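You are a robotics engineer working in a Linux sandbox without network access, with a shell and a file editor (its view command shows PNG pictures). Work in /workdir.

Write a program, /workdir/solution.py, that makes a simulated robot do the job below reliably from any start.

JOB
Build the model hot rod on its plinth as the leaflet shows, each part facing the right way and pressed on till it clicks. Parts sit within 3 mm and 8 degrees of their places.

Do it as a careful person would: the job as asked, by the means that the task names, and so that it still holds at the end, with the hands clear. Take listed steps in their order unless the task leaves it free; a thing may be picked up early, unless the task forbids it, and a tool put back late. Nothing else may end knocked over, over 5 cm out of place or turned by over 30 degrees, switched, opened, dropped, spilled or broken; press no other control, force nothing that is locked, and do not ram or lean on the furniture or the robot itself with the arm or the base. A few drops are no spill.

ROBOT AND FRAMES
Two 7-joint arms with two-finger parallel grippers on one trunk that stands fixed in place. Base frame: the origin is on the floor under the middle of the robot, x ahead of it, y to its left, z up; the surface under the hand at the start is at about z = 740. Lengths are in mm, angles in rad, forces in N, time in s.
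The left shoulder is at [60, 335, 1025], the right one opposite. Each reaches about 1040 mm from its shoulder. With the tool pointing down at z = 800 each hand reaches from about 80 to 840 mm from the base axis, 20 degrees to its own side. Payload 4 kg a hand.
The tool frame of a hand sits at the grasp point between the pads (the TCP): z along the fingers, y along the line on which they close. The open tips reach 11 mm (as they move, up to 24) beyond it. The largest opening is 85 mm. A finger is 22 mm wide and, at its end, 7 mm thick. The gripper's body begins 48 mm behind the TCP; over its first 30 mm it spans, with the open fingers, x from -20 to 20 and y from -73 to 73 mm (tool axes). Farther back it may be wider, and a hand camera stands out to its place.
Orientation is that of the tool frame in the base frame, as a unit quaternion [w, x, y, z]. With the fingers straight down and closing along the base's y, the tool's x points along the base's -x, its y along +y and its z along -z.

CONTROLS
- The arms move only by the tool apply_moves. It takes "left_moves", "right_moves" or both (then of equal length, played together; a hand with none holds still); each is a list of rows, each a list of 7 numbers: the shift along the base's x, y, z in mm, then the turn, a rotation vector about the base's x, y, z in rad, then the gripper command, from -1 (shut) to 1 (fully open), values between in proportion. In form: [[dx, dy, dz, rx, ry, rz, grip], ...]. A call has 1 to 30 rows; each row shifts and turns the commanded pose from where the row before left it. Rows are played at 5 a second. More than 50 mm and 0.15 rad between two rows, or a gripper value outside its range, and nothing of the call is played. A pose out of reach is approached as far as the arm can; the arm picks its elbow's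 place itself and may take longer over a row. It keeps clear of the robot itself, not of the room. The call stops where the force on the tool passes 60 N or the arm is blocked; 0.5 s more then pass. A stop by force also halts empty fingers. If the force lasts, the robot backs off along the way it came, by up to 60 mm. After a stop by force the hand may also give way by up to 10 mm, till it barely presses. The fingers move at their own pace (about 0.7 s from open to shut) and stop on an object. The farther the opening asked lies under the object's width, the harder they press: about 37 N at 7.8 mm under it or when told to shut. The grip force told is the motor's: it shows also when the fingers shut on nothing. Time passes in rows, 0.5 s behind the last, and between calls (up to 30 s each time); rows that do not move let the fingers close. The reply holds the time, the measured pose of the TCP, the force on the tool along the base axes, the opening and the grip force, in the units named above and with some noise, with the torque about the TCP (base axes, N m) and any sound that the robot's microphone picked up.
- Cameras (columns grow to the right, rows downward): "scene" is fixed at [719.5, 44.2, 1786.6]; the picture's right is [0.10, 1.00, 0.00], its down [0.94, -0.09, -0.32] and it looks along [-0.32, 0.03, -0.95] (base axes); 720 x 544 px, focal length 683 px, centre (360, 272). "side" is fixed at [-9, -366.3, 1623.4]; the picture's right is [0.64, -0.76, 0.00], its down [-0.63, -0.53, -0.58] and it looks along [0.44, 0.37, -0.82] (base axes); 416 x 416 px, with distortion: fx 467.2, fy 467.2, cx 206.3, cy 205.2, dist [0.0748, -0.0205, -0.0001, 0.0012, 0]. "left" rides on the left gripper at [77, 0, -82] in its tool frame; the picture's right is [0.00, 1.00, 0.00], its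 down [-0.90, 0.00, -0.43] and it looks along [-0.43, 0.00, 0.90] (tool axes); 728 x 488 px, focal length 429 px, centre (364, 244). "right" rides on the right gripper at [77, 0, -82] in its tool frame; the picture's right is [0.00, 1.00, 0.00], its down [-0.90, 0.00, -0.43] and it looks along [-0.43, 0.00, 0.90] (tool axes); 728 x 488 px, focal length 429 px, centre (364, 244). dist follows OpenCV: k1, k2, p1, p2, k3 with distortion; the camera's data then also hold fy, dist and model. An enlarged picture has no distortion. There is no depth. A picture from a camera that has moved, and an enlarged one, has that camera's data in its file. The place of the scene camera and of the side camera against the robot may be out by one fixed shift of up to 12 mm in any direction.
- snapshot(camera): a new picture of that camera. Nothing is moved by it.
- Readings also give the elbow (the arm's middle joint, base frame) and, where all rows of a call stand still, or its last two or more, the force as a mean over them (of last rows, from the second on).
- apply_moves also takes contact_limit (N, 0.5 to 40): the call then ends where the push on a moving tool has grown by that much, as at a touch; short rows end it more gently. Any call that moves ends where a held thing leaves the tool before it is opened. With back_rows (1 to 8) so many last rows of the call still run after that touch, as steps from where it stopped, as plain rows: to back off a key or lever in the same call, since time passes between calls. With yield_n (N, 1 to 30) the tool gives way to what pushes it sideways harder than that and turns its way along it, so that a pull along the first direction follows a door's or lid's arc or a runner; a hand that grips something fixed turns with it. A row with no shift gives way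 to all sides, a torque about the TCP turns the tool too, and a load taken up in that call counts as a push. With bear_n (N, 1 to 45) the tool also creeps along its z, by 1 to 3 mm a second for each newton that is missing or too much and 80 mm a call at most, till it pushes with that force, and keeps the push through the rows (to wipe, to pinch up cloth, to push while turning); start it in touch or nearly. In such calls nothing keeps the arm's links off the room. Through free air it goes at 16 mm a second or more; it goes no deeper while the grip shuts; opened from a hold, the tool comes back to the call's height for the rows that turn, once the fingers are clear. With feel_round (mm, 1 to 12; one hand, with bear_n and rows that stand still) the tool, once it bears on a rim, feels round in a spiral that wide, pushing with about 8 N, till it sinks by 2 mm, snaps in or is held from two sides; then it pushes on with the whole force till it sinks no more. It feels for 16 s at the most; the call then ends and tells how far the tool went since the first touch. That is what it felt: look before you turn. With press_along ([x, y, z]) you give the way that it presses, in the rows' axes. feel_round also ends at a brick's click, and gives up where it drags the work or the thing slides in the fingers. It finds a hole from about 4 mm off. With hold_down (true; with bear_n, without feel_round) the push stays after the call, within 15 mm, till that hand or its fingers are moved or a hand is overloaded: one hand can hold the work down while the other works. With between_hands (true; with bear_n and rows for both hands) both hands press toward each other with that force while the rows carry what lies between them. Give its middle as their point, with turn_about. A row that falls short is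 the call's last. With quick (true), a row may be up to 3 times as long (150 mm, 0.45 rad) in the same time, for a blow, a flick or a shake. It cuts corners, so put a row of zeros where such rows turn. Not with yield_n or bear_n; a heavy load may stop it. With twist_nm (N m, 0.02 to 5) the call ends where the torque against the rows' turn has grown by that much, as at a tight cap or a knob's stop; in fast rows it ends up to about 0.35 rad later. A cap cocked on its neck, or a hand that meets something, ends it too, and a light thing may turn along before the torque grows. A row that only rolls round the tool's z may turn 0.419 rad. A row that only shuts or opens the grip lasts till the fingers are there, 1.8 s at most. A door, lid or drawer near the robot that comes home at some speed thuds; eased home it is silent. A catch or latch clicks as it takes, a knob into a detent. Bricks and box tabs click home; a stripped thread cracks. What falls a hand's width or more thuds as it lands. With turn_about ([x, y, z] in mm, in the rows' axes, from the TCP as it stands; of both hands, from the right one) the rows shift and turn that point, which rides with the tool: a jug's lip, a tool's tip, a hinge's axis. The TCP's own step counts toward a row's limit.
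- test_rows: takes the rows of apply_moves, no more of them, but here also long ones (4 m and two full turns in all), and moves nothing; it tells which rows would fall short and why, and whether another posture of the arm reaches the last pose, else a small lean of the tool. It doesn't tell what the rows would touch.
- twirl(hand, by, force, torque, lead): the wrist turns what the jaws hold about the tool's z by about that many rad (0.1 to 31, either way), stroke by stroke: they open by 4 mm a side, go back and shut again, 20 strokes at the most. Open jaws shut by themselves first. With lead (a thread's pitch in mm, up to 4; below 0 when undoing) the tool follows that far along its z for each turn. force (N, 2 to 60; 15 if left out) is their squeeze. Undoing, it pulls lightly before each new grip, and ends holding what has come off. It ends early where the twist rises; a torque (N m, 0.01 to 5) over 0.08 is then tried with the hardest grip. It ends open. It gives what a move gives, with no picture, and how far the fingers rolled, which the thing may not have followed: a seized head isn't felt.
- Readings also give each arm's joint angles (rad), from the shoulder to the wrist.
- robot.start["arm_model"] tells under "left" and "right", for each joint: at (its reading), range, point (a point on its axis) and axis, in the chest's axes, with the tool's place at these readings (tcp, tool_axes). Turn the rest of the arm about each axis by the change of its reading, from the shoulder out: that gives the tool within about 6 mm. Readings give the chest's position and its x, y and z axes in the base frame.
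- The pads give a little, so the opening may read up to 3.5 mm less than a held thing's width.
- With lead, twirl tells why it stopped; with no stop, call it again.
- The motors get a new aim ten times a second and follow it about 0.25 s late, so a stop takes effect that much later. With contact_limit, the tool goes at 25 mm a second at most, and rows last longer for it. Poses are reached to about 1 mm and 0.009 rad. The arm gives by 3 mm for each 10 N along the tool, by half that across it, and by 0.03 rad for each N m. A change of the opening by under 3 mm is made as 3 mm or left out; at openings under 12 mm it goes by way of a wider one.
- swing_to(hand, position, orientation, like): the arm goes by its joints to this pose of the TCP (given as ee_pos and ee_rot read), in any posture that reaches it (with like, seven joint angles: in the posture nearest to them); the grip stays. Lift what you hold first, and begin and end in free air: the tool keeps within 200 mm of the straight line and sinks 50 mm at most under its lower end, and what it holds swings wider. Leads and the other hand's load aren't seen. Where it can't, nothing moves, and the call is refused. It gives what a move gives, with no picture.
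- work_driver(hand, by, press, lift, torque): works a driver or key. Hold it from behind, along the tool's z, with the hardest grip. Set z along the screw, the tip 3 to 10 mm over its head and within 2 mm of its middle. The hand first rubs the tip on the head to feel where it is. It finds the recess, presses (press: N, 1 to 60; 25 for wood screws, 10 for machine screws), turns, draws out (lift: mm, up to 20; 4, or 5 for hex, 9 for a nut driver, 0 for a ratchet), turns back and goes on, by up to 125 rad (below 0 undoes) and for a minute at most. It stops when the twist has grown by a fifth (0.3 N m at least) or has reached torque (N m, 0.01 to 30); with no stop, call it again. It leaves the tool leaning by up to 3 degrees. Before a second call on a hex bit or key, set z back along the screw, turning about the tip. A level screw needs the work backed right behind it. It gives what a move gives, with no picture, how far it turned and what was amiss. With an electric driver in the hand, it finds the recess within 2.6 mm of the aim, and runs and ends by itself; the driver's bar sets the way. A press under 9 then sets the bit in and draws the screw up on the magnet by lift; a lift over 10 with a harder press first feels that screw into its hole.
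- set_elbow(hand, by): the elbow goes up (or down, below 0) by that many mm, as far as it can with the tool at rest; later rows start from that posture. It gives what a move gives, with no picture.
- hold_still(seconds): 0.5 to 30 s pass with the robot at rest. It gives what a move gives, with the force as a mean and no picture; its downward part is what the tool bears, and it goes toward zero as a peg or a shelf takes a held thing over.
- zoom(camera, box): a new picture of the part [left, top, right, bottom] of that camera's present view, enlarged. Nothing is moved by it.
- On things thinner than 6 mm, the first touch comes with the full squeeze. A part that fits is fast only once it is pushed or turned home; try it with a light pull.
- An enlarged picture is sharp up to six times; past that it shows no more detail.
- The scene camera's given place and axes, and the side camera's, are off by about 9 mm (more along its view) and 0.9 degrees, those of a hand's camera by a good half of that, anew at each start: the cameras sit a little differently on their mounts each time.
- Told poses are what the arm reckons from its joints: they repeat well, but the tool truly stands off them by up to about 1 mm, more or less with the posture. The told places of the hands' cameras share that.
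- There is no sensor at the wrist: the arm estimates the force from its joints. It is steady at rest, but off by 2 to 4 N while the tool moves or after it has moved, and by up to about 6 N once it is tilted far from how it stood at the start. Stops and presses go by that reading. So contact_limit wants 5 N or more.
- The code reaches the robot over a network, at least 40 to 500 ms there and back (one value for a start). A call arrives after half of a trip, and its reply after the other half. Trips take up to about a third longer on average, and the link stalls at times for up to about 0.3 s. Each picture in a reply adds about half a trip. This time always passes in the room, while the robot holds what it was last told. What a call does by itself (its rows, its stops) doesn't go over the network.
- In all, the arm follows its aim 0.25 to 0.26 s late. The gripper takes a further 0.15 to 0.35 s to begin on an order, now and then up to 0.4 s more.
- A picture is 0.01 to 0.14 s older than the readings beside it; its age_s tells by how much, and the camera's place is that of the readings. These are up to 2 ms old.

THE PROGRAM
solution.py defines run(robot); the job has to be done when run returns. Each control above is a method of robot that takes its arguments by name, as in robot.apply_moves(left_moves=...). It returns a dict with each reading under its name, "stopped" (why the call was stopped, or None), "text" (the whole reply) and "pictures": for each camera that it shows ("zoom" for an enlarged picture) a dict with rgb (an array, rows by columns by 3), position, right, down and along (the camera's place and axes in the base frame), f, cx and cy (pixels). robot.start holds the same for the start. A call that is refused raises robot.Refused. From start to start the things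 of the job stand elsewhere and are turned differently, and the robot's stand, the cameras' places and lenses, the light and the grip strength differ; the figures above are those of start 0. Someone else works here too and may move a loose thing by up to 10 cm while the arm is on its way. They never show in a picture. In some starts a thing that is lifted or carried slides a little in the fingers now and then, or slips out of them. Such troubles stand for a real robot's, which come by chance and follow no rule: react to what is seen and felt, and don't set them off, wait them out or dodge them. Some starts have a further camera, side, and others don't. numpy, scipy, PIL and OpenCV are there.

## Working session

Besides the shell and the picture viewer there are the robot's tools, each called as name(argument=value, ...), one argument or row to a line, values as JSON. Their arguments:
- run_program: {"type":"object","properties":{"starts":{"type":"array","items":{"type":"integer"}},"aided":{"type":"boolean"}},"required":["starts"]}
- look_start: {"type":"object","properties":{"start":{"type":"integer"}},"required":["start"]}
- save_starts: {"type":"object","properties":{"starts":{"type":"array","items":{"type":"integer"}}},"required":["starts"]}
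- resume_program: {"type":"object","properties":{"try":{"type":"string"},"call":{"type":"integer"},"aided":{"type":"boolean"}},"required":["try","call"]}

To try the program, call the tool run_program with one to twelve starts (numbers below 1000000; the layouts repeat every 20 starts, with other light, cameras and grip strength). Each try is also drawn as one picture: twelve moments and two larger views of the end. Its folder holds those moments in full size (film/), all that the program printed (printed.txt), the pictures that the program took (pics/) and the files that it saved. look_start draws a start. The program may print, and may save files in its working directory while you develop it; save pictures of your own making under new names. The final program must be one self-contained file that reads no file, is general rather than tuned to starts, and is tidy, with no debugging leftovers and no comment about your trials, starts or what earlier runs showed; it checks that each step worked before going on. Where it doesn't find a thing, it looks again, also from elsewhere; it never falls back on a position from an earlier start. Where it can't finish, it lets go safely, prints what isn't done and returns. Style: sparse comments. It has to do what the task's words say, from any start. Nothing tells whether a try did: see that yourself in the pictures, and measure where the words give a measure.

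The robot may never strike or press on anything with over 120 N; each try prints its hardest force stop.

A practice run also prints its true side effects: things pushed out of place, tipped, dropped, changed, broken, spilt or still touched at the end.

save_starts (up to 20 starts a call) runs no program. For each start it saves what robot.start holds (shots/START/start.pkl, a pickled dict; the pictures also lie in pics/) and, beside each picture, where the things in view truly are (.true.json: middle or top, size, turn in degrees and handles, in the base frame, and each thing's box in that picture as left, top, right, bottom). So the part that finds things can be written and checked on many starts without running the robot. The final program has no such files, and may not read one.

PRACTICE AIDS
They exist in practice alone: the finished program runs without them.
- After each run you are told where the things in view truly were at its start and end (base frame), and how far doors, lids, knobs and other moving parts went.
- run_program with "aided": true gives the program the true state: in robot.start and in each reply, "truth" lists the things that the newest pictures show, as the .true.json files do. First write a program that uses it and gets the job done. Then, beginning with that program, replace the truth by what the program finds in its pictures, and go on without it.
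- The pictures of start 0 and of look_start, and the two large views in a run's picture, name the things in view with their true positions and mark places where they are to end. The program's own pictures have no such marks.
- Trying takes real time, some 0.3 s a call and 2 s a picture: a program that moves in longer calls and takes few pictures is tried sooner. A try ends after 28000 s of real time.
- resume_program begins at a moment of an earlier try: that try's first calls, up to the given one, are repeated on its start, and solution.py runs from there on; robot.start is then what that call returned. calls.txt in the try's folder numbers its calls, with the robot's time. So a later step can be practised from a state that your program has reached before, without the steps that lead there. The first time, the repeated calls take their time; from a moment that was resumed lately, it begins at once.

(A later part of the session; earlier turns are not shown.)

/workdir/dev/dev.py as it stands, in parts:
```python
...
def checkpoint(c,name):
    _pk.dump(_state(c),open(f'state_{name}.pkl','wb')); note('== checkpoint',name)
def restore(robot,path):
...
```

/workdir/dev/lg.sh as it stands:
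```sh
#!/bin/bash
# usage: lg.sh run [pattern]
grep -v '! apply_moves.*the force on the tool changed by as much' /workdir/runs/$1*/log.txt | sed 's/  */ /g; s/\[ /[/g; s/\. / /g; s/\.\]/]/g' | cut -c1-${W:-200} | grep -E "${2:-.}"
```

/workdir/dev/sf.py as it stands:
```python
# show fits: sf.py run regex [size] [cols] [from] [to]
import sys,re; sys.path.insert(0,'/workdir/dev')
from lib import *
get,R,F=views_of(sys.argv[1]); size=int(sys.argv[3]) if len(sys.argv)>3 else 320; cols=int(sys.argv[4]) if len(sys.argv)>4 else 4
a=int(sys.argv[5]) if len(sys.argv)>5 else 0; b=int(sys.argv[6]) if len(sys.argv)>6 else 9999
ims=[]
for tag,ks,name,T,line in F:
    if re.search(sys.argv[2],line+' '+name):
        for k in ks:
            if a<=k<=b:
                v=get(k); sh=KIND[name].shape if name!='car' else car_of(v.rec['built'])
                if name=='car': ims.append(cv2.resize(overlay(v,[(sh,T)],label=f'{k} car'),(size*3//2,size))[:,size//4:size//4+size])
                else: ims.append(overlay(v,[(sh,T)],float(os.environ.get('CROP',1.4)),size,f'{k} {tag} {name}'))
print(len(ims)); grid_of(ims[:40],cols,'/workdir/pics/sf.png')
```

run_program(
  starts=[2,4,0,5,6,7,8,9],
)

```text
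start 2: the program ran to its end; ended at 2917 s after 1462 calls; force stops 0; side effects: none; picture: runs/026_start2/film.png
truly, at the start (base frame, mm): chassis plinth middle [482.0, 151.0, 767.0], turned -5.0 degrees; narrow wheel middle [348.0, 463.0, 768.0], turned -88.0 degrees; narrow wheel middle [351.0, 373.0, 768.0], turned -88.0 degrees; wide wheel middle [339.0, -29.0, 773.0], turned -86.0 degrees; wide wheel middle [344.0, -119.0, 773.0], turned -86.0 degrees; engine block middle [544.0, 386.0, 766.0], turned -138.0 degrees; ribbed blower middle [629.0, 399.0, 758.0], turned -58.0 degrees; air scoop middle [555.0, 577.0, 757.0], turned 77.0 degrees; radiator middle [412.0, 444.0, 751.0], turned -180.0 degrees; headlamp bar middle [432.0, 327.0, 752.0], turned -90.0 degrees; exhaust stack middle [403.0, 503.0, 747.0], turned -94.0 degrees; exhaust stack middle [509.0, 524.0, 755.0], turned -81.0 degrees; car body middle [477.0, -68.0, 766.0], turned 85.0 degrees; bucket seat middle [521.0, -274.0, 755.0], turned 102.0 degrees; bucket seat middle [535.0, -164.0, 759.0], turned -81.0 degrees; steering column middle [452.0, -204.0, 758.0], turned -70.0 degrees
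truly, at the end (base frame, mm): chassis plinth middle [487.0, 159.0, 767.0], turned -10.0 degrees; narrow wheel middle [393.0, 134.0, 777.0], turned -10.0 degrees; narrow wheel middle [408.0, 217.0, 777.0], turned -10.0 degrees; wide wheel middle [554.0, 102.0, 782.0], turned -10.0 degrees; wide wheel middle [570.0, 189.0, 782.0], turned -10.0 degrees; engine block middle [443.0, 167.0, 806.0], turned -10.0 degrees; ribbed blower middle [435.0, 169.0, 828.0], turned -11.0 degrees; air scoop middle [439.0, 168.0, 842.0], turned -11.0 degrees; radiator middle [402.0, 175.0, 811.0], turned -10.0 degrees; headlamp bar middle [385.0, 178.0, 800.0], turned -11.0 degrees; exhaust stack middle [434.0, 135.0, 805.0], turned 170.0 degrees; exhaust stack middle [446.0, 201.0, 805.0], turned -10.0 degrees; car body middle [513.0, 154.0, 807.0], turned -10.0 degrees; bucket seat middle [531.0, 164.0, 819.0], turned -10.0 degrees; bucket seat middle [526.0, 139.0, 819.0], turned -10.0 degrees; steering column middle [498.0, 144.0, 819.0], turned -10.0 degrees
unseen []
The hot rod is built.

start 4: the program ran to its end; ended at 1984 s after 1055 calls; force stops 0; side effects: none; picture: runs/026_start4/film.png
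truly, at the start (base frame, mm): chassis plinth middle [403.0, 23.0, 767.0], turned 92.0 degrees; narrow wheel middle [247.0, 286.0, 768.0], turned -90.0 degrees; narrow wheel middle [248.0, 196.0, 768.0], turned -90.0 degrees; wide wheel middle [263.0, -156.0, 773.0], turned -91.0 degrees; wide wheel middle [261.0, -246.0, 773.0], turned -91.0 degrees; engine block middle [328.0, 335.0, 766.0], turned 51.0 degrees; ribbed blower middle [449.0, 222.0, 758.0], turned -87.0 degrees; air scoop middle [474.0, 421.0, 757.0], turned -34.0 degrees; radiator middle [520.0, 191.0, 754.0], turned -47.0 degrees; headlamp bar middle [521.0, 290.0, 754.0], turned 141.0 degrees; exhaust stack middle [447.0, 352.0, 755.0], turned 163.0 degrees; exhaust stack middle [493.0, 365.0, 765.0], turned -90.0 degrees; car body middle [356.0, -239.0, 766.0], turned -4.0 degrees; bucket seat middle [439.0, -366.0, 759.0], turned -130.0 degrees; bucket seat middle [434.0, -326.0, 759.0], turned 12.0 degrees; steering column middle [519.0, -333.0, 755.0], turned 3.0 degrees
truly, at the end (base frame, mm): chassis plinth middle [403.0, 23.0, 767.0], turned 91.0 degrees; narrow wheel middle [447.0, -64.0, 777.0], turned 91.0 degrees; narrow wheel middle [363.0, -66.0, 777.0], turned -89.0 degrees; wide wheel middle [445.0, 100.0, 782.0], turned 91.0 degrees; wide wheel middle [357.0, 98.0, 782.0], turned 91.0 degrees; engine block middle [404.0, -22.0, 806.0], turned 91.0 degrees; ribbed blower middle [503.0, 337.0, 768.0], turned 21.0 degrees; air scoop middle [474.0, 421.0, 757.0], turned -34.0 degrees; radiator middle [412.0, 339.0, 770.0], turned 90.0 degrees; headlamp bar middle [408.0, 478.0, 746.0], turned 120.0 degrees; exhaust stack middle [553.0, 17.0, 746.0], turned -147.0 degrees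; exhaust stack middle [438.0, -24.0, 805.0], turned -88.0 degrees; car body middle [356.0, -239.0, 766.0], turned -4.0 degrees; bucket seat middle [439.0, -366.0, 759.0], turned -131.0 degrees; bucket seat middle [434.0, -326.0, 759.0], turned 12.0 degrees; steering column middle [519.0, -334.0, 755.0], turned -3.0 degrees
unseen []
Not done, because the exhaust could not be put on. Still to go on: exhaust, blower, air scoop, headlamp bar, radiator, body, steering column, seat, seat, windscreen, tank, roll bar

start 0: the program ran to its end; ended at 2469 s after 1473 calls; force stops 0; side effects: none; picture: runs/026_start0/film.png
truly, at the start (base frame, mm): chassis plinth middle [520.0, 70.0, 767.0], turned -90.0 degrees; narrow wheel middle [339.0, 421.0, 768.0], turned -87.0 degrees; narrow wheel middle [344.0, 331.0, 768.0], turned -87.0 degrees; wide wheel middle [361.0, -154.0, 773.0], turned -96.0 degrees; wide wheel middle [352.0, -244.0, 773.0], turned -96.0 degrees; engine block middle [435.0, 259.0, 766.0], turned -139.0 degrees; ribbed blower middle [642.0, 350.0, 750.0], turned 82.0 degrees; air scoop middle [445.0, 495.0, 751.0], turned -164.0 degrees; radiator middle [604.0, 292.0, 754.0], turned -126.0 degrees; headlamp bar middle [438.0, 370.0, 754.0], turned 88.0 degrees; exhaust stack middle [522.0, 415.0, 765.0], turned 90.0 degrees; exhaust stack middle [567.0, 408.0, 755.0], turned -1.0 degrees; car body middle [438.0, -210.0, 766.0], turned 43.0 degrees; bucket seat middle [567.0, -323.0, 759.0], turned -173.0 degrees; bucket seat middle [400.0, -278.0, 755.0], turned -12.0 degrees; steering column middle [431.0, -326.0, 754.0], turned -89.0 degrees
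truly, at the end (base frame, mm): chassis plinth middle [522.0, 70.0, 767.0], turned -90.0 degrees; narrow wheel middle [480.0, 158.0, 777.0], turned -90.0 degrees; narrow wheel middle [564.0, 157.0, 777.0], turned -90.0 degrees; wide wheel middle [477.0, -6.0, 782.0], turned -90.0 degrees; wide wheel middle [565.0, -7.0, 782.0], turned -90.0 degrees; engine block middle [522.0, 114.0, 806.0], turned -91.0 degrees; ribbed blower middle [522.0, 122.0, 828.0], turned -91.0 degrees; air scoop middle [522.0, 119.0, 842.0], turned -91.0 degrees; radiator middle [522.0, 157.0, 811.0], turned -91.0 degrees; headlamp bar middle [522.0, 174.0, 800.0], turned -91.0 degrees; exhaust stack middle [556.0, 117.0, 805.0], turned -90.0 degrees; exhaust stack middle [488.0, 118.0, 805.0], turned 90.0 degrees; car body middle [522.0, 44.0, 807.0], turned -90.0 degrees; bucket seat middle [509.0, 28.0, 819.0], turned -91.0 degrees; bucket seat middle [534.0, 28.0, 819.0], turned -90.0 degrees; steering column middle [509.0, 56.0, 819.0], turned -91.0 degrees
unseen []
The hot rod is built.

start 5: the program ran to its end; ended at 2970 s after 1788 calls; force stops 0; side effects: none; picture: runs/026_start5/film.png
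truly, at the start (base frame, mm): chassis plinth middle [495.0, 122.0, 767.0], turned -2.0 degrees; narrow wheel middle [355.0, 401.0, 768.0], turned -96.0 degrees; narrow wheel middle [345.0, 312.0, 768.0], turned -96.0 degrees; wide wheel middle [358.0, -178.0, 773.0], turned -97.0 degrees; wide wheel middle [347.0, -267.0, 773.0], turned -97.0 degrees; engine block middle [542.0, 259.0, 766.0], turned 46.0 degrees; ribbed blower middle [645.0, 353.0, 750.0], turned 75.0 degrees; air scoop middle [575.0, 478.0, 754.0], turned 71.0 degrees; radiator middle [605.0, 251.0, 754.0], turned 1.0 degrees; headlamp bar middle [455.0, 378.0, 754.0], turned 39.0 degrees; exhaust stack middle [519.0, 423.0, 755.0], turned -159.0 degrees; exhaust stack middle [587.0, 406.0, 765.0], turned -91.0 degrees; car body middle [451.0, -126.0, 766.0], turned 145.0 degrees; bucket seat middle [553.0, -313.0, 759.0], turned 12.0 degrees; bucket seat middle [579.0, -360.0, 755.0], turned -57.0 degrees; steering column middle [517.0, -257.0, 758.0], turned 36.0 degrees
truly, at the end (base frame, mm): chassis plinth middle [495.0, 123.0, 767.0], turned -2.0 degrees; narrow wheel middle [406.0, 84.0, 777.0], turned -2.0 degrees; narrow wheel middle [409.0, 168.0, 777.0], turned -2.0 degrees; wide wheel middle [573.0, 165.0, 782.0], turned 178.0 degrees; wide wheel middle [570.0, 77.0, 782.0], turned 178.0 degrees; engine block middle [451.0, 124.0, 806.0], turned -2.0 degrees; ribbed blower middle [443.0, 125.0, 828.0], turned -2.0 degrees; air scoop middle [446.0, 125.0, 842.0], turned -3.0 degrees; radiator middle [408.0, 126.0, 811.0], turned -1.0 degrees; headlamp bar middle [391.0, 126.0, 800.0], turned -2.0 degrees; exhaust stack middle [446.0, 91.0, 805.0], turned 178.0 degrees; exhaust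 stack middle [448.0, 158.0, 805.0], turned -2.0 degrees; car body middle [521.0, 122.0, 807.0], turned -2.0 degrees; bucket seat middle [537.0, 109.0, 819.0], turned -2.0 degrees; bucket seat middle [538.0, 134.0, 819.0], turned -3.0 degrees; steering column middle [508.0, 110.0, 819.0], turned -2.0 degrees
unseen []
The hot rod is built.

start 6: the program ran to its end; ended at 4796 s after 2659 calls; force stops 0; side effects: none; picture: runs/026_start6/film.png
truly, at the start (base frame, mm): chassis plinth middle [364.0, 14.0, 767.0], turned -42.0 degrees; narrow wheel middle [246.0, 312.0, 768.0], turned -74.0 degrees; narrow wheel middle [272.0, 225.0, 768.0], turned -74.0 degrees; wide wheel middle [266.0, -248.0, 773.0], turned -83.0 degrees; wide wheel middle [277.0, -337.0, 773.0], turned -83.0 degrees; engine block middle [367.0, 240.0, 766.0], turned -92.0 degrees; ribbed blower middle [375.0, 303.0, 758.0], turned -130.0 degrees; air scoop middle [341.0, 435.0, 757.0], turned 12.0 degrees; radiator middle [441.0, 204.0, 754.0], turned -96.0 degrees; headlamp bar middle [506.0, 232.0, 754.0], turned -158.0 degrees; exhaust stack middle [489.0, 379.0, 755.0], turned -180.0 degrees; exhaust stack middle [306.0, 263.0, 747.0], turned -64.0 degrees; car body middle [380.0, -205.0, 766.0], turned -90.0 degrees; bucket seat middle [486.0, -371.0, 759.0], turned -106.0 degrees; bucket seat middle [428.0, -347.0, 759.0], turned -78.0 degrees; steering column middle [355.0, -342.0, 758.0], turned -169.0 degrees
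truly, at the end (base frame, mm): chassis plinth middle [373.0, -6.0, 767.0], turned -58.0 degrees; narrow wheel middle [290.0, 46.0, 777.0], turned -58.0 degrees; narrow wheel middle [362.0, 90.0, 777.0], turned -58.0 degrees; wide wheel middle [376.0, -94.0, 782.0], turned -58.0 degrees; wide wheel middle [450.0, -47.0, 782.0], turned -58.0 degrees; engine block middle [349.0, 31.0, 806.0], turned -58.0 degrees; ribbed blower middle [345.0, 38.0, 828.0], turned -57.0 degrees; air scoop middle [347.0, 35.0, 842.0], turned -58.0 degrees; radiator middle [326.0, 67.0, 811.0], turned -58.0 degrees; headlamp bar middle [317.0, 82.0, 800.0], turned -58.0 degrees; exhaust stack middle [376.0, 52.0, 805.0], turned -58.0 degrees; exhaust stack middle [319.0, 16.0, 805.0], turned 122.0 degrees; car body middle [387.0, -29.0, 807.0], turned -58.0 degrees; bucket seat middle [384.0, -49.0, 819.0], turned -58.0 degrees; bucket seat middle [406.0, -35.0, 819.0], turned -58.0 degrees; steering column middle [369.0, -25.0, 819.0], turned -58.0 degrees
unseen []
Not done, because the roll bar could not be put on. Still to go on: roll bar

start 7: the program ran to its end; ended at 1840 s after 1117 calls; force stops 0; side effects: none; picture: runs/026_start7/film.png
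truly, at the start (base frame, mm): chassis plinth middle [569.0, -77.0, 767.0], turned -180.0 degrees; narrow wheel middle [448.0, 235.0, 768.0], turned -90.0 degrees; narrow wheel middle [448.0, 145.0, 768.0], turned -90.0 degrees; wide wheel middle [449.0, -212.0, 773.0], turned -84.0 degrees; wide wheel middle [458.0, -301.0, 773.0], turned -84.0 degrees; engine block middle [531.0, 220.0, 766.0], turned 87.0 degrees; ribbed blower middle [667.0, 211.0, 758.0], turned -123.0 degrees; air scoop middle [512.0, 360.0, 752.0], turned -8.0 degrees; radiator middle [537.0, 292.0, 754.0], turned -177.0 degrees; headlamp bar middle [737.0, 157.0, 746.0], turned 0.0 degrees; exhaust stack middle [622.0, 315.0, 765.0], turned 90.0 degrees; exhaust stack middle [667.0, 323.0, 755.0], turned -173.0 degrees; car body middle [554.0, -230.0, 766.0], turned -10.0 degrees; bucket seat middle [532.0, -378.0, 759.0], turned -2.0 degrees; bucket seat middle [518.0, -430.0, 757.0], turned 96.0 degrees; steering column middle [571.0, -434.0, 758.0], turned 79.0 degrees
truly, at the end (base frame, mm): chassis plinth middle [570.0, -77.0, 767.0], turned -180.0 degrees; narrow wheel middle [658.0, -34.0, 777.0], turned -180.0 degrees; narrow wheel middle [659.0, -118.0, 777.0], turned -180.0 degrees; wide wheel middle [494.0, -33.0, 782.0], turned -180.0 degrees; wide wheel middle [495.0, -121.0, 782.0], turned -180.0 degrees; engine block middle [615.0, -76.0, 806.0], turned -179.0 degrees; ribbed blower middle [623.0, -76.0, 828.0], turned 180.0 degrees; air scoop middle [627.0, -76.0, 847.0], turned 2.0 degrees; radiator middle [537.0, 292.0, 754.0], turned -178.0 degrees; headlamp bar middle [737.0, 157.0, 746.0], turned 0.0 degrees; exhaust stack middle [619.0, -110.0, 805.0], turned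 -180.0 degrees; exhaust stack middle [618.0, -43.0, 805.0], turned 1.0 degrees; car body middle [554.0, -230.0, 766.0], turned -10.0 degrees; bucket seat middle [532.0, -378.0, 759.0], turned -2.0 degrees; bucket seat middle [518.0, -430.0, 757.0], turned 96.0 degrees; steering column middle [571.0, -434.0, 758.0], turned 79.0 degrees
unseen []
Not done, because the air scoop could not be put on. Still to go on: air scoop, headlamp bar, radiator, body, steering column, seat, seat, windscreen, tank, roll bar

start 8: the program ran to its end; ended at 2873 s after 1874 calls; force stops 0; side effects: none; picture: runs/026_start8/film.png
truly, at the start (base frame, mm): chassis plinth middle [420.0, 129.0, 767.0], turned -148.0 degrees; narrow wheel middle [303.0, 451.0, 768.0], turned -89.0 degrees; narrow wheel middle [305.0, 361.0, 768.0], turned -89.0 degrees; wide wheel middle [312.0, -74.0, 773.0], turned -89.0 degrees; wide wheel middle [314.0, -164.0, 773.0], turned -89.0 degrees; engine block middle [380.0, 362.0, 766.0], turned 35.0 degrees; ribbed blower middle [586.0, 365.0, 755.0], turned -49.0 degrees; air scoop middle [414.0, 550.0, 751.0], turned -22.0 degrees; radiator middle [475.0, 376.0, 754.0], turned 52.0 degrees; headlamp bar middle [366.0, 427.0, 750.0], turned 179.0 degrees; exhaust stack middle [434.0, 481.0, 755.0], turned 7.0 degrees; exhaust stack middle [543.0, 465.0, 765.0], turned -90.0 degrees; car body middle [430.0, -105.0, 766.0], turned -90.0 degrees; bucket seat middle [480.0, -322.0, 751.0], turned 46.0 degrees; bucket seat middle [371.0, -269.0, 759.0], turned -78.0 degrees; steering column middle [423.0, -300.0, 754.0], turned 34.0 degrees
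truly, at the end (base frame, mm): chassis plinth middle [415.0, 125.0, 767.0], turned -149.0 degrees; narrow wheel middle [468.0, 207.0, 777.0], turned -149.0 degrees; narrow wheel middle [512.0, 135.0, 777.0], turned -149.0 degrees; wide wheel middle [327.0, 123.0, 782.0], turned -149.0 degrees; wide wheel middle [373.0, 48.0, 782.0], turned -149.0 degrees; engine block middle [453.0, 148.0, 806.0], turned -149.0 degrees; ribbed blower middle [460.0, 153.0, 828.0], turned -149.0 degrees; air scoop middle [588.0, 297.0, 749.0], turned 176.0 degrees; radiator middle [489.0, 171.0, 811.0], turned -149.0 degrees; headlamp bar middle [504.0, 179.0, 800.0], turned -149.0 degrees; exhaust stack middle [438.0, 179.0, 805.0], turned 31.0 degrees; exhaust stack middle [474.0, 121.0, 805.0], turned -149.0 degrees; car body middle [393.0, 111.0, 807.0], turned -149.0 degrees; bucket seat middle [373.0, 114.0, 819.0], turned -148.0 degrees; bucket seat middle [386.0, 92.0, 819.0], turned -148.0 degrees; steering column middle [397.0, 129.0, 819.0], turned -148.0 degrees
unseen []
The hot rod is built.

start 9: the program ran to its end; ended at 2245 s after 1372 calls; force stops 0; side effects: none; picture: runs/026_start9/film.png
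truly, at the start (base frame, mm): chassis plinth middle [427.0, 29.0, 767.0], turned 173.0 degrees; narrow wheel middle [292.0, 332.0, 768.0], turned -94.0 degrees; narrow wheel middle [286.0, 242.0, 768.0], turned -94.0 degrees; wide wheel middle [288.0, -181.0, 773.0], turned -89.0 degrees; wide wheel middle [289.0, -271.0, 773.0], turned -89.0 degrees; engine block middle [379.0, 254.0, 766.0], turned -36.0 degrees; ribbed blower middle [520.0, 333.0, 758.0], turned 11.0 degrees; air scoop middle [535.0, 505.0, 751.0], turned 139.0 degrees; radiator middle [458.0, 324.0, 754.0], turned -32.0 degrees; headlamp bar middle [551.0, 248.0, 754.0], turned 26.0 degrees; exhaust stack middle [494.0, 425.0, 755.0], turned 66.0 degrees; exhaust stack middle [543.0, 415.0, 765.0], turned -90.0 degrees; car body middle [430.0, -155.0, 766.0], turned -90.0 degrees; bucket seat middle [515.0, -260.0, 759.0], turned -143.0 degrees; bucket seat middle [415.0, -278.0, 759.0], turned -169.0 degrees; steering column middle [542.0, -321.0, 758.0], turned -20.0 degrees
truly, at the end (base frame, mm): chassis plinth middle [425.0, 30.0, 767.0], turned 173.0 degrees; narrow wheel middle [518.0, 60.0, 777.0], turned 173.0 degrees; narrow wheel middle [507.0, -23.0, 777.0], turned 173.0 degrees; wide wheel middle [355.0, 83.0, 782.0], turned 173.0 degrees; wide wheel middle [344.0, -4.0, 782.0], turned 173.0 degrees; engine block middle [469.0, 24.0, 806.0], turned 173.0 degrees; ribbed blower middle [477.0, 23.0, 828.0], turned 172.0 degrees; air scoop middle [474.0, 23.0, 842.0], turned 171.0 degrees; radiator middle [511.0, 18.0, 811.0], turned 173.0 degrees; headlamp bar middle [528.0, 16.0, 800.0], turned 172.0 degrees; exhaust stack middle [468.0, -10.0, 805.0], turned 173.0 degrees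; exhaust stack middle [477.0, 57.0, 805.0], turned -7.0 degrees; car body middle [399.0, 33.0, 807.0], turned 173.0 degrees; bucket seat middle [515.0, -260.0, 759.0], turned -143.0 degrees; bucket seat middle [416.0, -278.0, 759.0], turned -169.0 degrees; steering column middle [431.0, -182.0, 770.0], turned 42.0 degrees
unseen []
Not done, because the steering column could not be put on. Still to go on: steering column, seat, seat, windscreen, tank, roll bar
```

```bash
cd /workdir; cat > dev/sum.sh <<'E'
#!/bin/bash
# usage: sum.sh run  - one line for each part
W=400 dev/lg.sh $1 | python3 -c "
import sys,re
out=[];t0=0
for l in sys.stdin:
    f=l.split(None,4); m=f[4].strip() if len(f)>4 else ''
    if m.startswith('plan '): last=m
    if m.startswith('grip'): out.append('G')
    elif m.startswith('MISSED'): out.append('m')
    elif m.startswith('press ['): out.append('p')
    elif m.startswith('TROUBLE'): out.append('<'+re.sub(r'^the | hand did not get through|stopped in row \d+ ','',m[8:])[:${TW:-34}]+'>')
    elif m.startswith('refused'): out.append('R')
    elif m.startswith('noway'): out.append('n')
    elif m.startswith('found') and t0: out.append('F')
    elif m.startswith('!') and ('pop' in m or 'thud' in m): out.append('!'+m.split()[-1])
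    elif m.startswith('MOUNTED'): name=m; out.append('' if 'True True' in m else '('+' '.join(re.findall('True|False',m))+')')
    elif m.startswith('== checkpoint'):
        if t0 and (len(''.join(out))>${MIN:-5}): print(f[0],m.split()[-1],name.split()[1],''.join(out))
        out=[];t0=1
if out: print('END',''.join(out))
"
E
chmod +x dev/sum.sh; for s in 0 2 4 5 6 7 8 9; do echo "== $s"; dev/sum.sh 026_start$s | cut -c1-700; done
```

```text
== 0
603 m6 exhaust GG<exhaust is not in the grip><exhaust is not where it was>FGmmp
== 2
1126 m15 seat GGmmmmp
1389 m17 tank Gmmmmmpp<fingers have no room to put the ta>Gp
== 4
265 m1 narrow G<right arm was stopped: stopped (ri>FGGp
635 m6 exhaust GG<left arm was stopped: stopped (lef>FnGmp
END nnGnnGnnGnnGnnGnnGnnGnnGnnGnnGnnGnnG<tank is not in the grip>nn<tank is not where it was>FnnGnnGnnG
== 5
267 m2 narrow nG<no clear way for the right arm>Gp
404 m3 wide G!thud<left arm was stopped: stopped (lef>FGGp
961 m10 headlamp GGGGGGmmp
1083 m11 radiator G!thud<left: (left hand): the held thing >FGGp
1738 m17 tank GGmmmmmmmmmm<tank does not go onto its peg>Gmmmmmp
== 6
670 m6 exhaust GGGppp(False False)<exhaust has not clicked on>FGGGp
874 m9 air Gmmmmp
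1263 m10 headlamp GGGGGGGGGGG<headlamp bar is not where it was>FGpp
END Gmmmp<car is not to be made out>!thud<roll bar has slipped out>FGR<car is not to be seen>RGR<car is not to be seen>!thud<right arm was stopped: stopped (ri>Fnn<no way to take the roll bar>nn<no way to take the roll bar>nn<no way to take the roll bar>nn<no way to take the roll bar>nn<no way to take the roll bar>nn<no way to take the roll bar>nn<no way to take the roll bar>nn<no way to take the roll bar>nn<no way to take the roll bar>nn<no way to take the roll bar>nn<no way to take the roll bar>
== 7
511 m6 exhaust GGmmmp
634 m7 exhaust G<left arm was stopped: stopped (lef>FGGp
END GRppp<something is in the way of the rig><something is in the way of the rig><something is in the way of the rig><something is in the way of the rig><something is in the way of the rig><something is in the way of the rig><something is in the way of the rig><something is in the way of the rig><something is in the way of the rig><something is in the way of the rig><something is in the way of the rig><something is in the way of the rig><something is in the way of the rig><something is in the way of the rig><something is in the way of the rig><something is in the way of the rig>
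== 8
501 m6 exhaust GRGmmp
997 m9 air GGppmppp<something is in the way of the lef><something is in the way of the lef><something is in the way of the lef><something is in the way of the lef><something is in the way of the lef><something is in the way of the lef><something is in the way of the lef><something is in the way of the lef><something is in the way of the lef>pp(False False)
1363 m10 headlamp GGGGGGGGGGGGp
== 9
495 m6 exhaust Gmmmmp
841 m9 air GRnGGp<fingers have no room to put the ai>!thud<right arm was stopped: stopped (ri>FGp
956 m10 headlamp GGGmmp
END G!thud<right arm was stopped: stopped (ri>FGmmmmmmmp<fingers have no room to put the st><right: (right hand): the force on ><right: (right hand): the force on ><right: (right hand): the force on ><right: (right hand): the force on ><right: (right hand): the force on ><right: (right hand): the force on ><right: (right hand): the force on ><right: (right hand): the force on ><right: (right hand): the force on ><right: (right hand): the force on ><right: (right hand): the force on ><no place for the steering column><no place for the steering column><no place for the steering column>
```

```bash
cd /workdir; cat > dev/seg.sh <<'E'
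#!/bin/bash
# usage: seg.sh run from_checkpoint [exclude regex] ; N lines
W=${W:-170} dev/lg.sh $1 | awk -v a="checkpoint $2\$" '$0~a{p=1;next} /== checkpoint/{p=0} p' | grep -vE "${3:-zzzz}" | cut -d' ' -f1,4- | sed -n "${N:-1,40}p"
E
chmod +x dev/seg.sh; N=1,30 dev/seg.sh 026_start7 m8 'carry|press plan'; echo; N=1,60 dev/seg.sh 026_start8 m8 'carry|press plan| car | fed '; python3 dev/sf.py 026_start7 'scoop' 240 5 0 999
```

```text
679 v111 plan air scoop left 10.61 up [0.5 0 0.87] tilt 22.40 w 25.58 room 12.00 None
689 v113 examine air scoop 1.01 (1.02 0.03) (179 179 179 179 179 141 98 89)
689 v113 plan air scoop left 10.49 up [0.52 0.01 0.85] tilt 24.17 w 25.58 room 12.00 None
694 v113 grip 25.60 25.58 29.30 [-0.8 -0.1 4.4]
699 v113 refused [0.49 0.6 0.06 1.49 1.51 0.21 0.42] [0.61 0.98 -0.17 0.71 0.23 1.36 -0.73]
704 v114 hold (0.45 0.60 0.52) 0.60 [0.54 -0.24 0.43] [0.01 1.33 -0.26]
705 v115 car 0.47 (0.47 0.44 0.41) [-0.31 0.18 0.04] [0.1 0.01 -0.09]
709 v116 hold (0.59 0.61 0.52) 0.61 [-0.05 -0.17 -0.04] [-0.04 -0.2 -0.17]
710 v117 car 0.51 (0.51) [0.24 -0.32 0.07] [0.06 0.03 -0.02]
712 v117 off [0 0] [-0.27 0.15 -0.64] [1.8 0.9 3.6] tilt 6.34
717 v117 fed 0.07 [1.34 -0.25 0.06] [0.6 1.1 6.9]
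726 v117 press [4 6.4 9.1 11.5 13.9 15.4 17.6 19.3 11 ] [0.6 0 14.6] 25.60
729 v118 hold (0.32 0.22 0.28) 0.58 [6.5 -0 -6 ] [-0.1 -22.3 0.1]
730 v119 car 0.56 (0.56) [-0.23 0.02 -0.08] [0 -0.02 0.05]
730 v119 on peg? [-7.6 0.6 -3.1] 21.41
733 v120 hold (0.64 0.70 0.63) 0.70 [0.15 0.01 0.11] [-0.09 -1.87 0.18]
734 v121 car 0.53 (0.53) [0.63 -0.46 -0.01] [0.02 0.02 0.1 ]
736 v121 off [1.4 0 ] [0.1 0.44 -0.03] [0 1.2 3.6] tilt 30.48
741 v121 fed 1.78 [0.5 -0.17 1.77] [-1.3 0.6 13.6]
745 v121 press [9 9.9 9.7 11.3] [-1.7 1.4 14.9] 25.60
748 v122 hold (0.39 0.62 0.55) 0.62 [1.79 -0 1.37] [-0 3.4 0 ]
749 v123 car 0.57 (0.57) [0 0.36 -0.07] [-0.02 -0.07 0.1 ]
749 v123 on peg? [-4.8 0.4 -5.9] 3.70
752 v124 hold (0.62 0.64 0.46) 0.64 [-0.28 0.03 -0.2 ] [-0.14 -2.52 0.32]
753 v125 car 0.55 (0.55) [-0.17 -0.09 0.17] [-0.05 0.01 -0.11]
755 v125 off [-1.4 0 ] [0.27 0.15 0.37] [-0.6 1.2 2.2] tilt 29.66
758 v125 fed -0.33 [-0.13 -0.75 -0.33] [0.1 0.2 3.2]
772 v125 press [2 3 4.4 6.1 8.6 11.5 14.4 16.9 19.5 22.2 24.3 26.9 29.4 32 ] [-10 8.3 34.2] 25.90
775 v126 hold (0.66 0.62 0.50) 0.66 [-0.07 0.03 -0.05] [-0.03 -0 0.1 ]
776 v127 car 0.56 (0.56) [0.11 0.25 -0.13] [0.03 -0.02 0.08]

616 v102 plan air scoop left 22.09 up [-0.29 -0.96 -0 ] tilt 12.91 w 17.78 room 7.03 [-0.96 -0 0.28]
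624 v104 examine air scoop 0.95 (0.71 0.00) (212 212 212 212 212 114 79 78)
624 v104 plan air scoop left 21.89 up [-0.29 -0.96 -0 ] tilt 12.95 w 17.78 room 7.23 [-0.96 -0 0.28]
629 v104 grip 17.60 17.78 41.80 [0.2 -0.9 -0.7]
635 v105 hold (0.34 0.59 0.52) 0.59 [1.01 -0.06 0.9 ] [-0.02 -1.2 -0.1 ]
641 v105 plan air scoop left 12.12 up [-0.96 0 0.28] tilt 66.15 w 25.91 room 12.00 None
651 v107 examine air scoop 0.82 (2.67 0.04) (143 143 143 122 122 97 91 90 82)
651 v107 plan air scoop left 11.67 up [-0.97 0 0.25] tilt 68.31 w 25.91 room 12.00 None
656 v107 grip 26.00 25.91 41.90 [2.3 -1.5 -0.5]
664 v108 hold (0.61 0.61 0.54) 0.61 [-0.06 0.04 -0.05] [-0.02 0.17 0.05]
669 v110 hold (0.51 0.57 0.52) 0.57 [0.36 0.17 0.34] [-0.01 0.1 0.17]
672 v111 off [0 0] [0.74 0.68 -0.32] [0.2 0.8 -1.9] tilt 7.96
684 v111 press [10.4 14.1 17.9 21.8 25.4 28.2 15.2] [2 4.6 13.3] 26.00
687 v112 hold (0.28 0.36 0.28) 0.68 [-0.8 -0.1 -12.7] [-0.3 -48.1 0.8]
688 v113 on peg? [2.3 0.2 6.6] 47.81
691 v114 hold (0.79 0.77 0.69) 0.79 [-0.05 -0.02 -0.06] [-0.09 0.02 0.1 ]
694 v115 off [1.4 0 ] [0.39 -0.39 -0.56] [2.1 -0.2 0.6] tilt 40.14
702 v115 press [9.7 9 8.9 8.4] [6 2.9 9 ] 25.60
705 v116 hold (0.32 0.47 0.43) 0.47 [2.35 0.01 2.53] [-0.09 -2.88 0.13]
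706 v117 on peg? [-6.8 0.1 -6.6] 2.99
709 v118 hold (0.41 0.37 0.30) 0.56 [4.1 -0.1 -7.7] [-0.3 -23.1 0.3]
712 v119 off [-1.4 0 ] [0.64 0.1 -0.45] [1.3 2.1 0 ] tilt 66.22
715 v119 MISSED air scoop
718 v120 hold (0.57 0.56 0.47) 0.57 [0.03 0.02 0.03] [-0.01 0.02 0.04]
721 v121 off [0 1.4] [-1.07 -0.48 0.37] [0.9 1.3 -0.4] tilt 66.17
733 v121 press [9.6 11.3 16.4 21.4 25.9 29.3 17.7] [5.9 5.2 17.3] 26.00
736 v122 hold (0.31 0.54 0.42) 0.54 [3.1 -0.1 3.3] [-0.11 -1.27 -0.02]
737 v123 on peg? [-8 0.9 -8.8] 1.09
740 v124 hold (0.52 0.51 0.43) 0.52 [-0.11 -0.02 -0.11] [-0.03 -0.03 0.01]
743 v125 off [0 -1.4] [0.66 -0.54 -0.11] [0.1 1.1 -0.8] tilt 67.47
753 v125 press [0.4 3 7.8 12.6 16 16.9 16.6] [0.4 0.6 15.8] 25.60
756 v126 hold (0.30 0.51 0.36) 0.51 [4.1 -0 4.1] [-0.02 1.81 0.01]
757 v127 on peg? [-7.9 -1.8 -5.4] 1.76
760 v128 hold (0.41 0.44 0.36) 0.52 [-9.6 0 8.1] [0.4 29.5 -0.4]
763 v129 off [0 0] [0.15 0.14 -0.22] [0.7 0.4 -1.1] tilt 36.16
769 v129 press [-0.4 0 -0.3 0.6] [2.7 -1.7 -0.5] 25.60
772 v130 hold (0.65 0.64 0.55) 0.65 [0.04 0 0.04] [0.06 -0.02 -0.08]
773 v131 on peg? [0.6 0.2 -7.6] 0.29
781 v133 sits air scoop False 0.23 [0.6 -0 -0 ][0 0 0]
789 v133 TROUBLE something is in the way of the left hand
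801 v136 sits air scoop False 0.14 [-0.4 -0.1 0.2][0 -0 -0]
809 v136 TROUBLE something is in the way of the left hand
821 v139 sits air scoop False 0.15 [-0.2 -0.2 0.1][-0 -0 -0]
830 v139 TROUBLE something is in the way of the left hand
842 v142 sits air scoop False 0.13 [-0 0.3 -0.1][-0 0 0]
850 v142 TROUBLE something is in the way of the left hand
862 v145 sits air scoop False 0.16 [0.1 0.4 -0.2][-0 0 -0]
870 v145 TROUBLE something is in the way of the left hand
882 v148 sits air scoop False 0.14 [-0.2 -0.1 0.1][-0 -0 -1]
890 v148 TROUBLE something is in the way of the left hand
902 v151 sits air scoop False 0.16 [-0 0.4 -0.1][-0 0 -0]
910 v151 TROUBLE something is in the way of the left hand
922 v154 sits air scoop False 0.15 [-0.2 0.7 -0.2][-0 0 0]
930 v154 TROUBLE something is in the way of the left hand
942 v157 sits air scoop False 0.05 [0 -0.1 0 ][0 0 -0]
950 v157 TROUBLE something is in the way of the left hand
962 v160 sits air scoop False -0.11 [-0 0 -0][-0 0 0]
972 v160 press [-0.1 -0.8 -0.4 -0.5] [1.5 -0.4 -1.3] 0.00
980 v162 sits air scoop False -0.05 [-0.8 0.2 -0.4][-0 -1 -0]
989 v162 press [0.4 -0 -0 0.2] [2.3 -0.4 -0.1] 0.00
25
```

View /workdir/pics/sf.png

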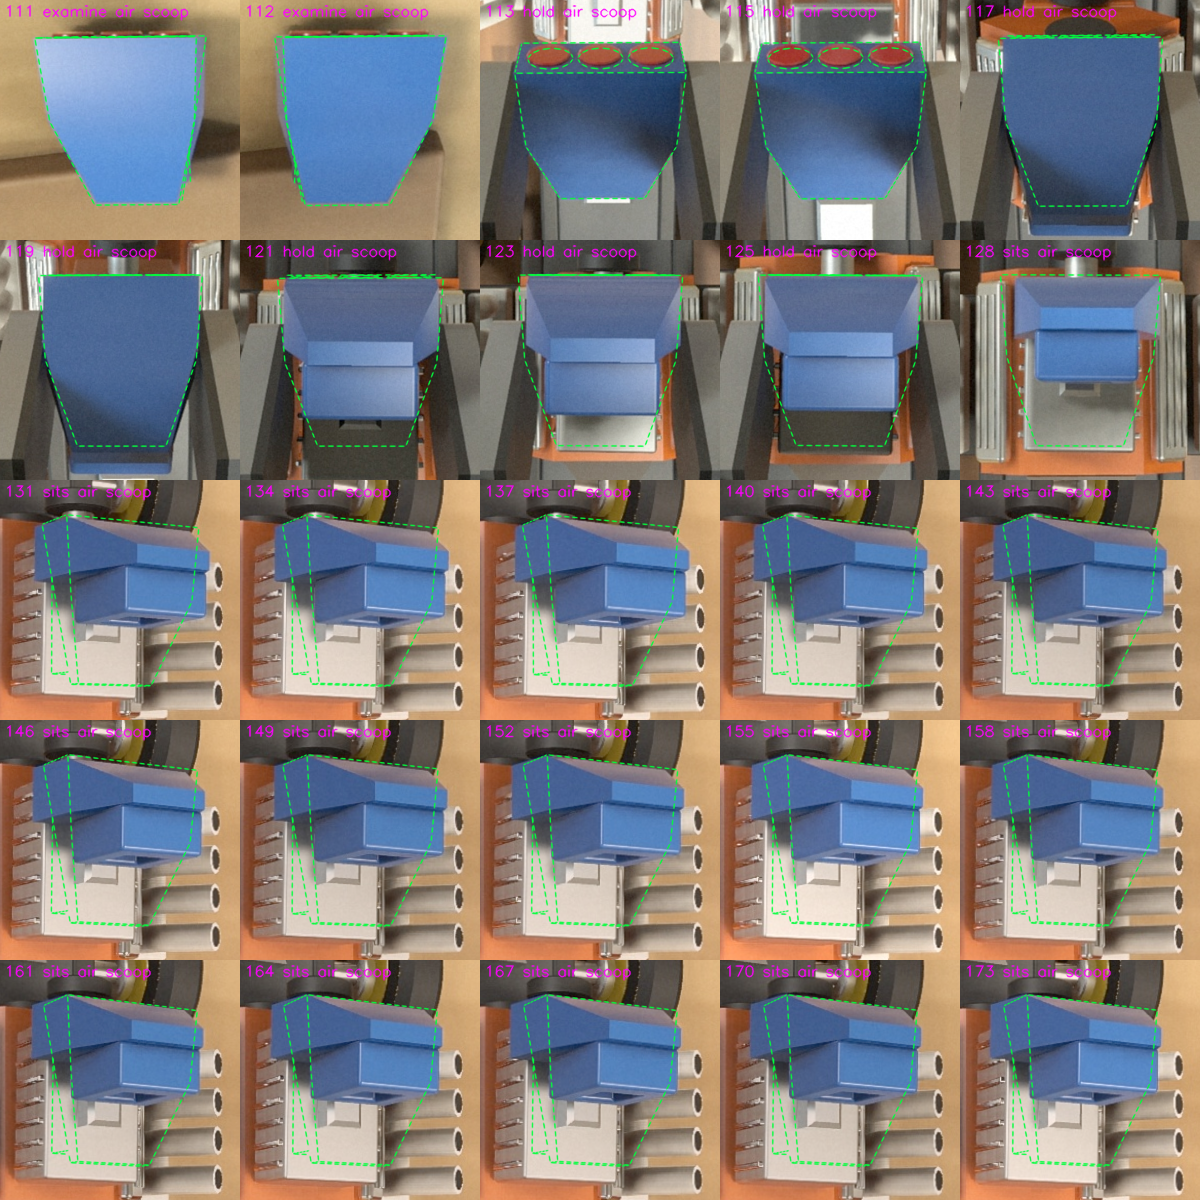

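```bash
cd /workdir; N=1,50 dev/seg.sh 026_start5 m16 'carry|press plan|examine' | cut -c1-130; CROP=1.6 python3 dev/sf.py 026_start5 'hold.*tank' 240 5 0 999
```

```text
1455 v234 plan tank right 20.04 up [0.99 -0 0.12] tilt 30.74 w 42.40 room 5.09 [-0 0 1]
1463 v236 plan tank right 19.48 up [0.99 0 0.12] tilt 23.30 w 42.40 room 7.32 [-0 0 1]
1468 v236 grip 41.90 42.40 37.50 [-1 0.7 1.5]
1475 v237 hold (0.48 0.72 0.65) 0.72 [1.22 -0.05 0.94] [0.1 -0.97 -0.02]
1478 v237 fed 2.93 [0.08 -0.09 2.93] [-0.5 -1.5 5.4]
1481 v237 plan tank right 6.83 up [0 0 1] tilt 0.00 w 23.92 room 12.00 None
1490 v239 plan tank right 6.43 up [-0 -0 1] tilt 0.11 w 23.92 room 12.00 None
1495 v239 grip 23.90 23.92 37.80 [-1.1 -0.6 1.8]
1501 v240 hold (0.69 0.70 0.62) 0.70 [-0.21 -0.17 -0.16] [-0.14 0.09 -0.1 ]
1502 v241 car 0.46 (0.46 0.43 0.40) [0.5 0.26 0.17] [-0.04 -0.02 0.07]
1506 v242 hold (0.68 0.69 0.62) 0.69 [-0.24 0.03 -0.18] [0.02 -0.41 0.06]
1507 v243 car 0.53 (0.53) [-0.2 0.24 -0.26] [-0.02 0.04 0.04]
1509 v243 off [0 0] [-0.43 0.99 0.98] [1.1 -1.3 -0.8] tilt 0.25
1513 v243 fed 3.38 [0.4 -0.5 3.4] [-2.3 -1 10.6]
1513 v243 MISSED tank
1516 v244 hold (0.69 0.68 0.62) 0.69 [0.19 0.04 0.15] [0.02 -0.29 0.03]
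1517 v245 car 0.54 (0.54) [0.3 -0.01 -0 ] [-0 0 -0]
1519 v245 off [1.4 0 ] [0.88 -0.11 0.04] [-0.1 0.2 0.9] tilt 0.37
1525 v245 fed 5.14 [-0.6 -0.1 5.1] [-2.9 -1.3 10.9]
1525 v245 MISSED tank
1528 v246 hold (0.59 0.62 0.54) 0.62 [-0.37 0.19 -0.29] [0.07 0.08 0.14]
1529 v247 car 0.55 (0.55) [0.08 0.14 -0.02] [0 0 0.01]
1531 v247 off [-1.4 0 ] [0.08 -0.07 0.35] [0 0.4 1.9] tilt 0.31
1537 v247 fed 5.75 [-0.1 0.2 5.7] [-3 -3.2 11.5]
1537 v247 MISSED tank
1540 v248 hold (0.62 0.62 0.55) 0.62 [-0 -0.19 0 ] [-0.1 -0.19 -0.09]
1541 v249 car 0.54 (0.54) [-0.31 0.02 0.01] [0.01 0.01 0.02]
1543 v249 off [0 1.4] [-0.79 -0.4 -0.15] [-0.2 -0.6 1.4] tilt 0.50
1550 v249 fed 6.25 [0.7 -0.1 6.3] [-4.4 -2.1 12.1]
1550 v249 MISSED tank
1553 v250 hold (0.64 0.62 0.55) 0.64 [-0.04 0.06 -0.03] [0.03 0.04 0.03]
1554 v251 car 0.55 (0.55) [0.2 0.07 -0.02] [-0 0.01 -0.05]
1556 v251 off [0 -1.4] [0.77 0.67 0.61] [-0.6 0.5 0.2] tilt 0.46
1562 v251 fed 5.41 [-0.2 -0.1 5.4] [-1.4 -2.3 9.9]
1562 v251 MISSED tank
1565 v252 hold (0.65 0.63 0.55) 0.65 [-0.04 0.06 -0.03] [0.03 0.04 0.06]
1566 v253 car 0.55 (0.55) [0.14 0.23 -0.03] [-0.01 -0.01 0.11]
1568 v253 off [0 0] [0.5 -0.26 -0.84] [-0.1 0.7 0.6] tilt 0.41
1575 v253 fed 5.86 [0.1 0.2 5.9] [-2.7 -3.8 11.4]
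1575 v253 MISSED tank
1578 v254 hold (0.61 0.62 0.55) 0.62 [-0.16 0.26 -0.13] [0.07 -0.26 0.11]
1579 v255 car 0.55 (0.55) [0.2 -0.08 0.06] [0 -0 0.11]
1581 v255 off [1.4 1.4] [-0.45 -0.01 0.21] [1 -0.4 0.4] tilt 0.69
1588 v255 fed 6.01 [0 0.5 6 ] [-2.4 -2.3 11.9]
1588 v255 MISSED tank
1591 v256 hold (0.61 0.62 0.55) 0.62 [-0.37 -0.03 -0.29] [-0 -0.11 -0.1 ]
1592 v257 car 0.55 (0.55) [-0.21 -0.22 0.16] [0 -0.02 0.05]
1594 v257 off [-1.4 -1.4] [-0.87 0.21 -1.01] [2.1 -0.1 0.2] tilt 0.80
1599 v257 fed 4.79 [-1.5 1.1 4.8] [-4.7 -2.8 11 ]
1599 v257 MISSED tank
20
```

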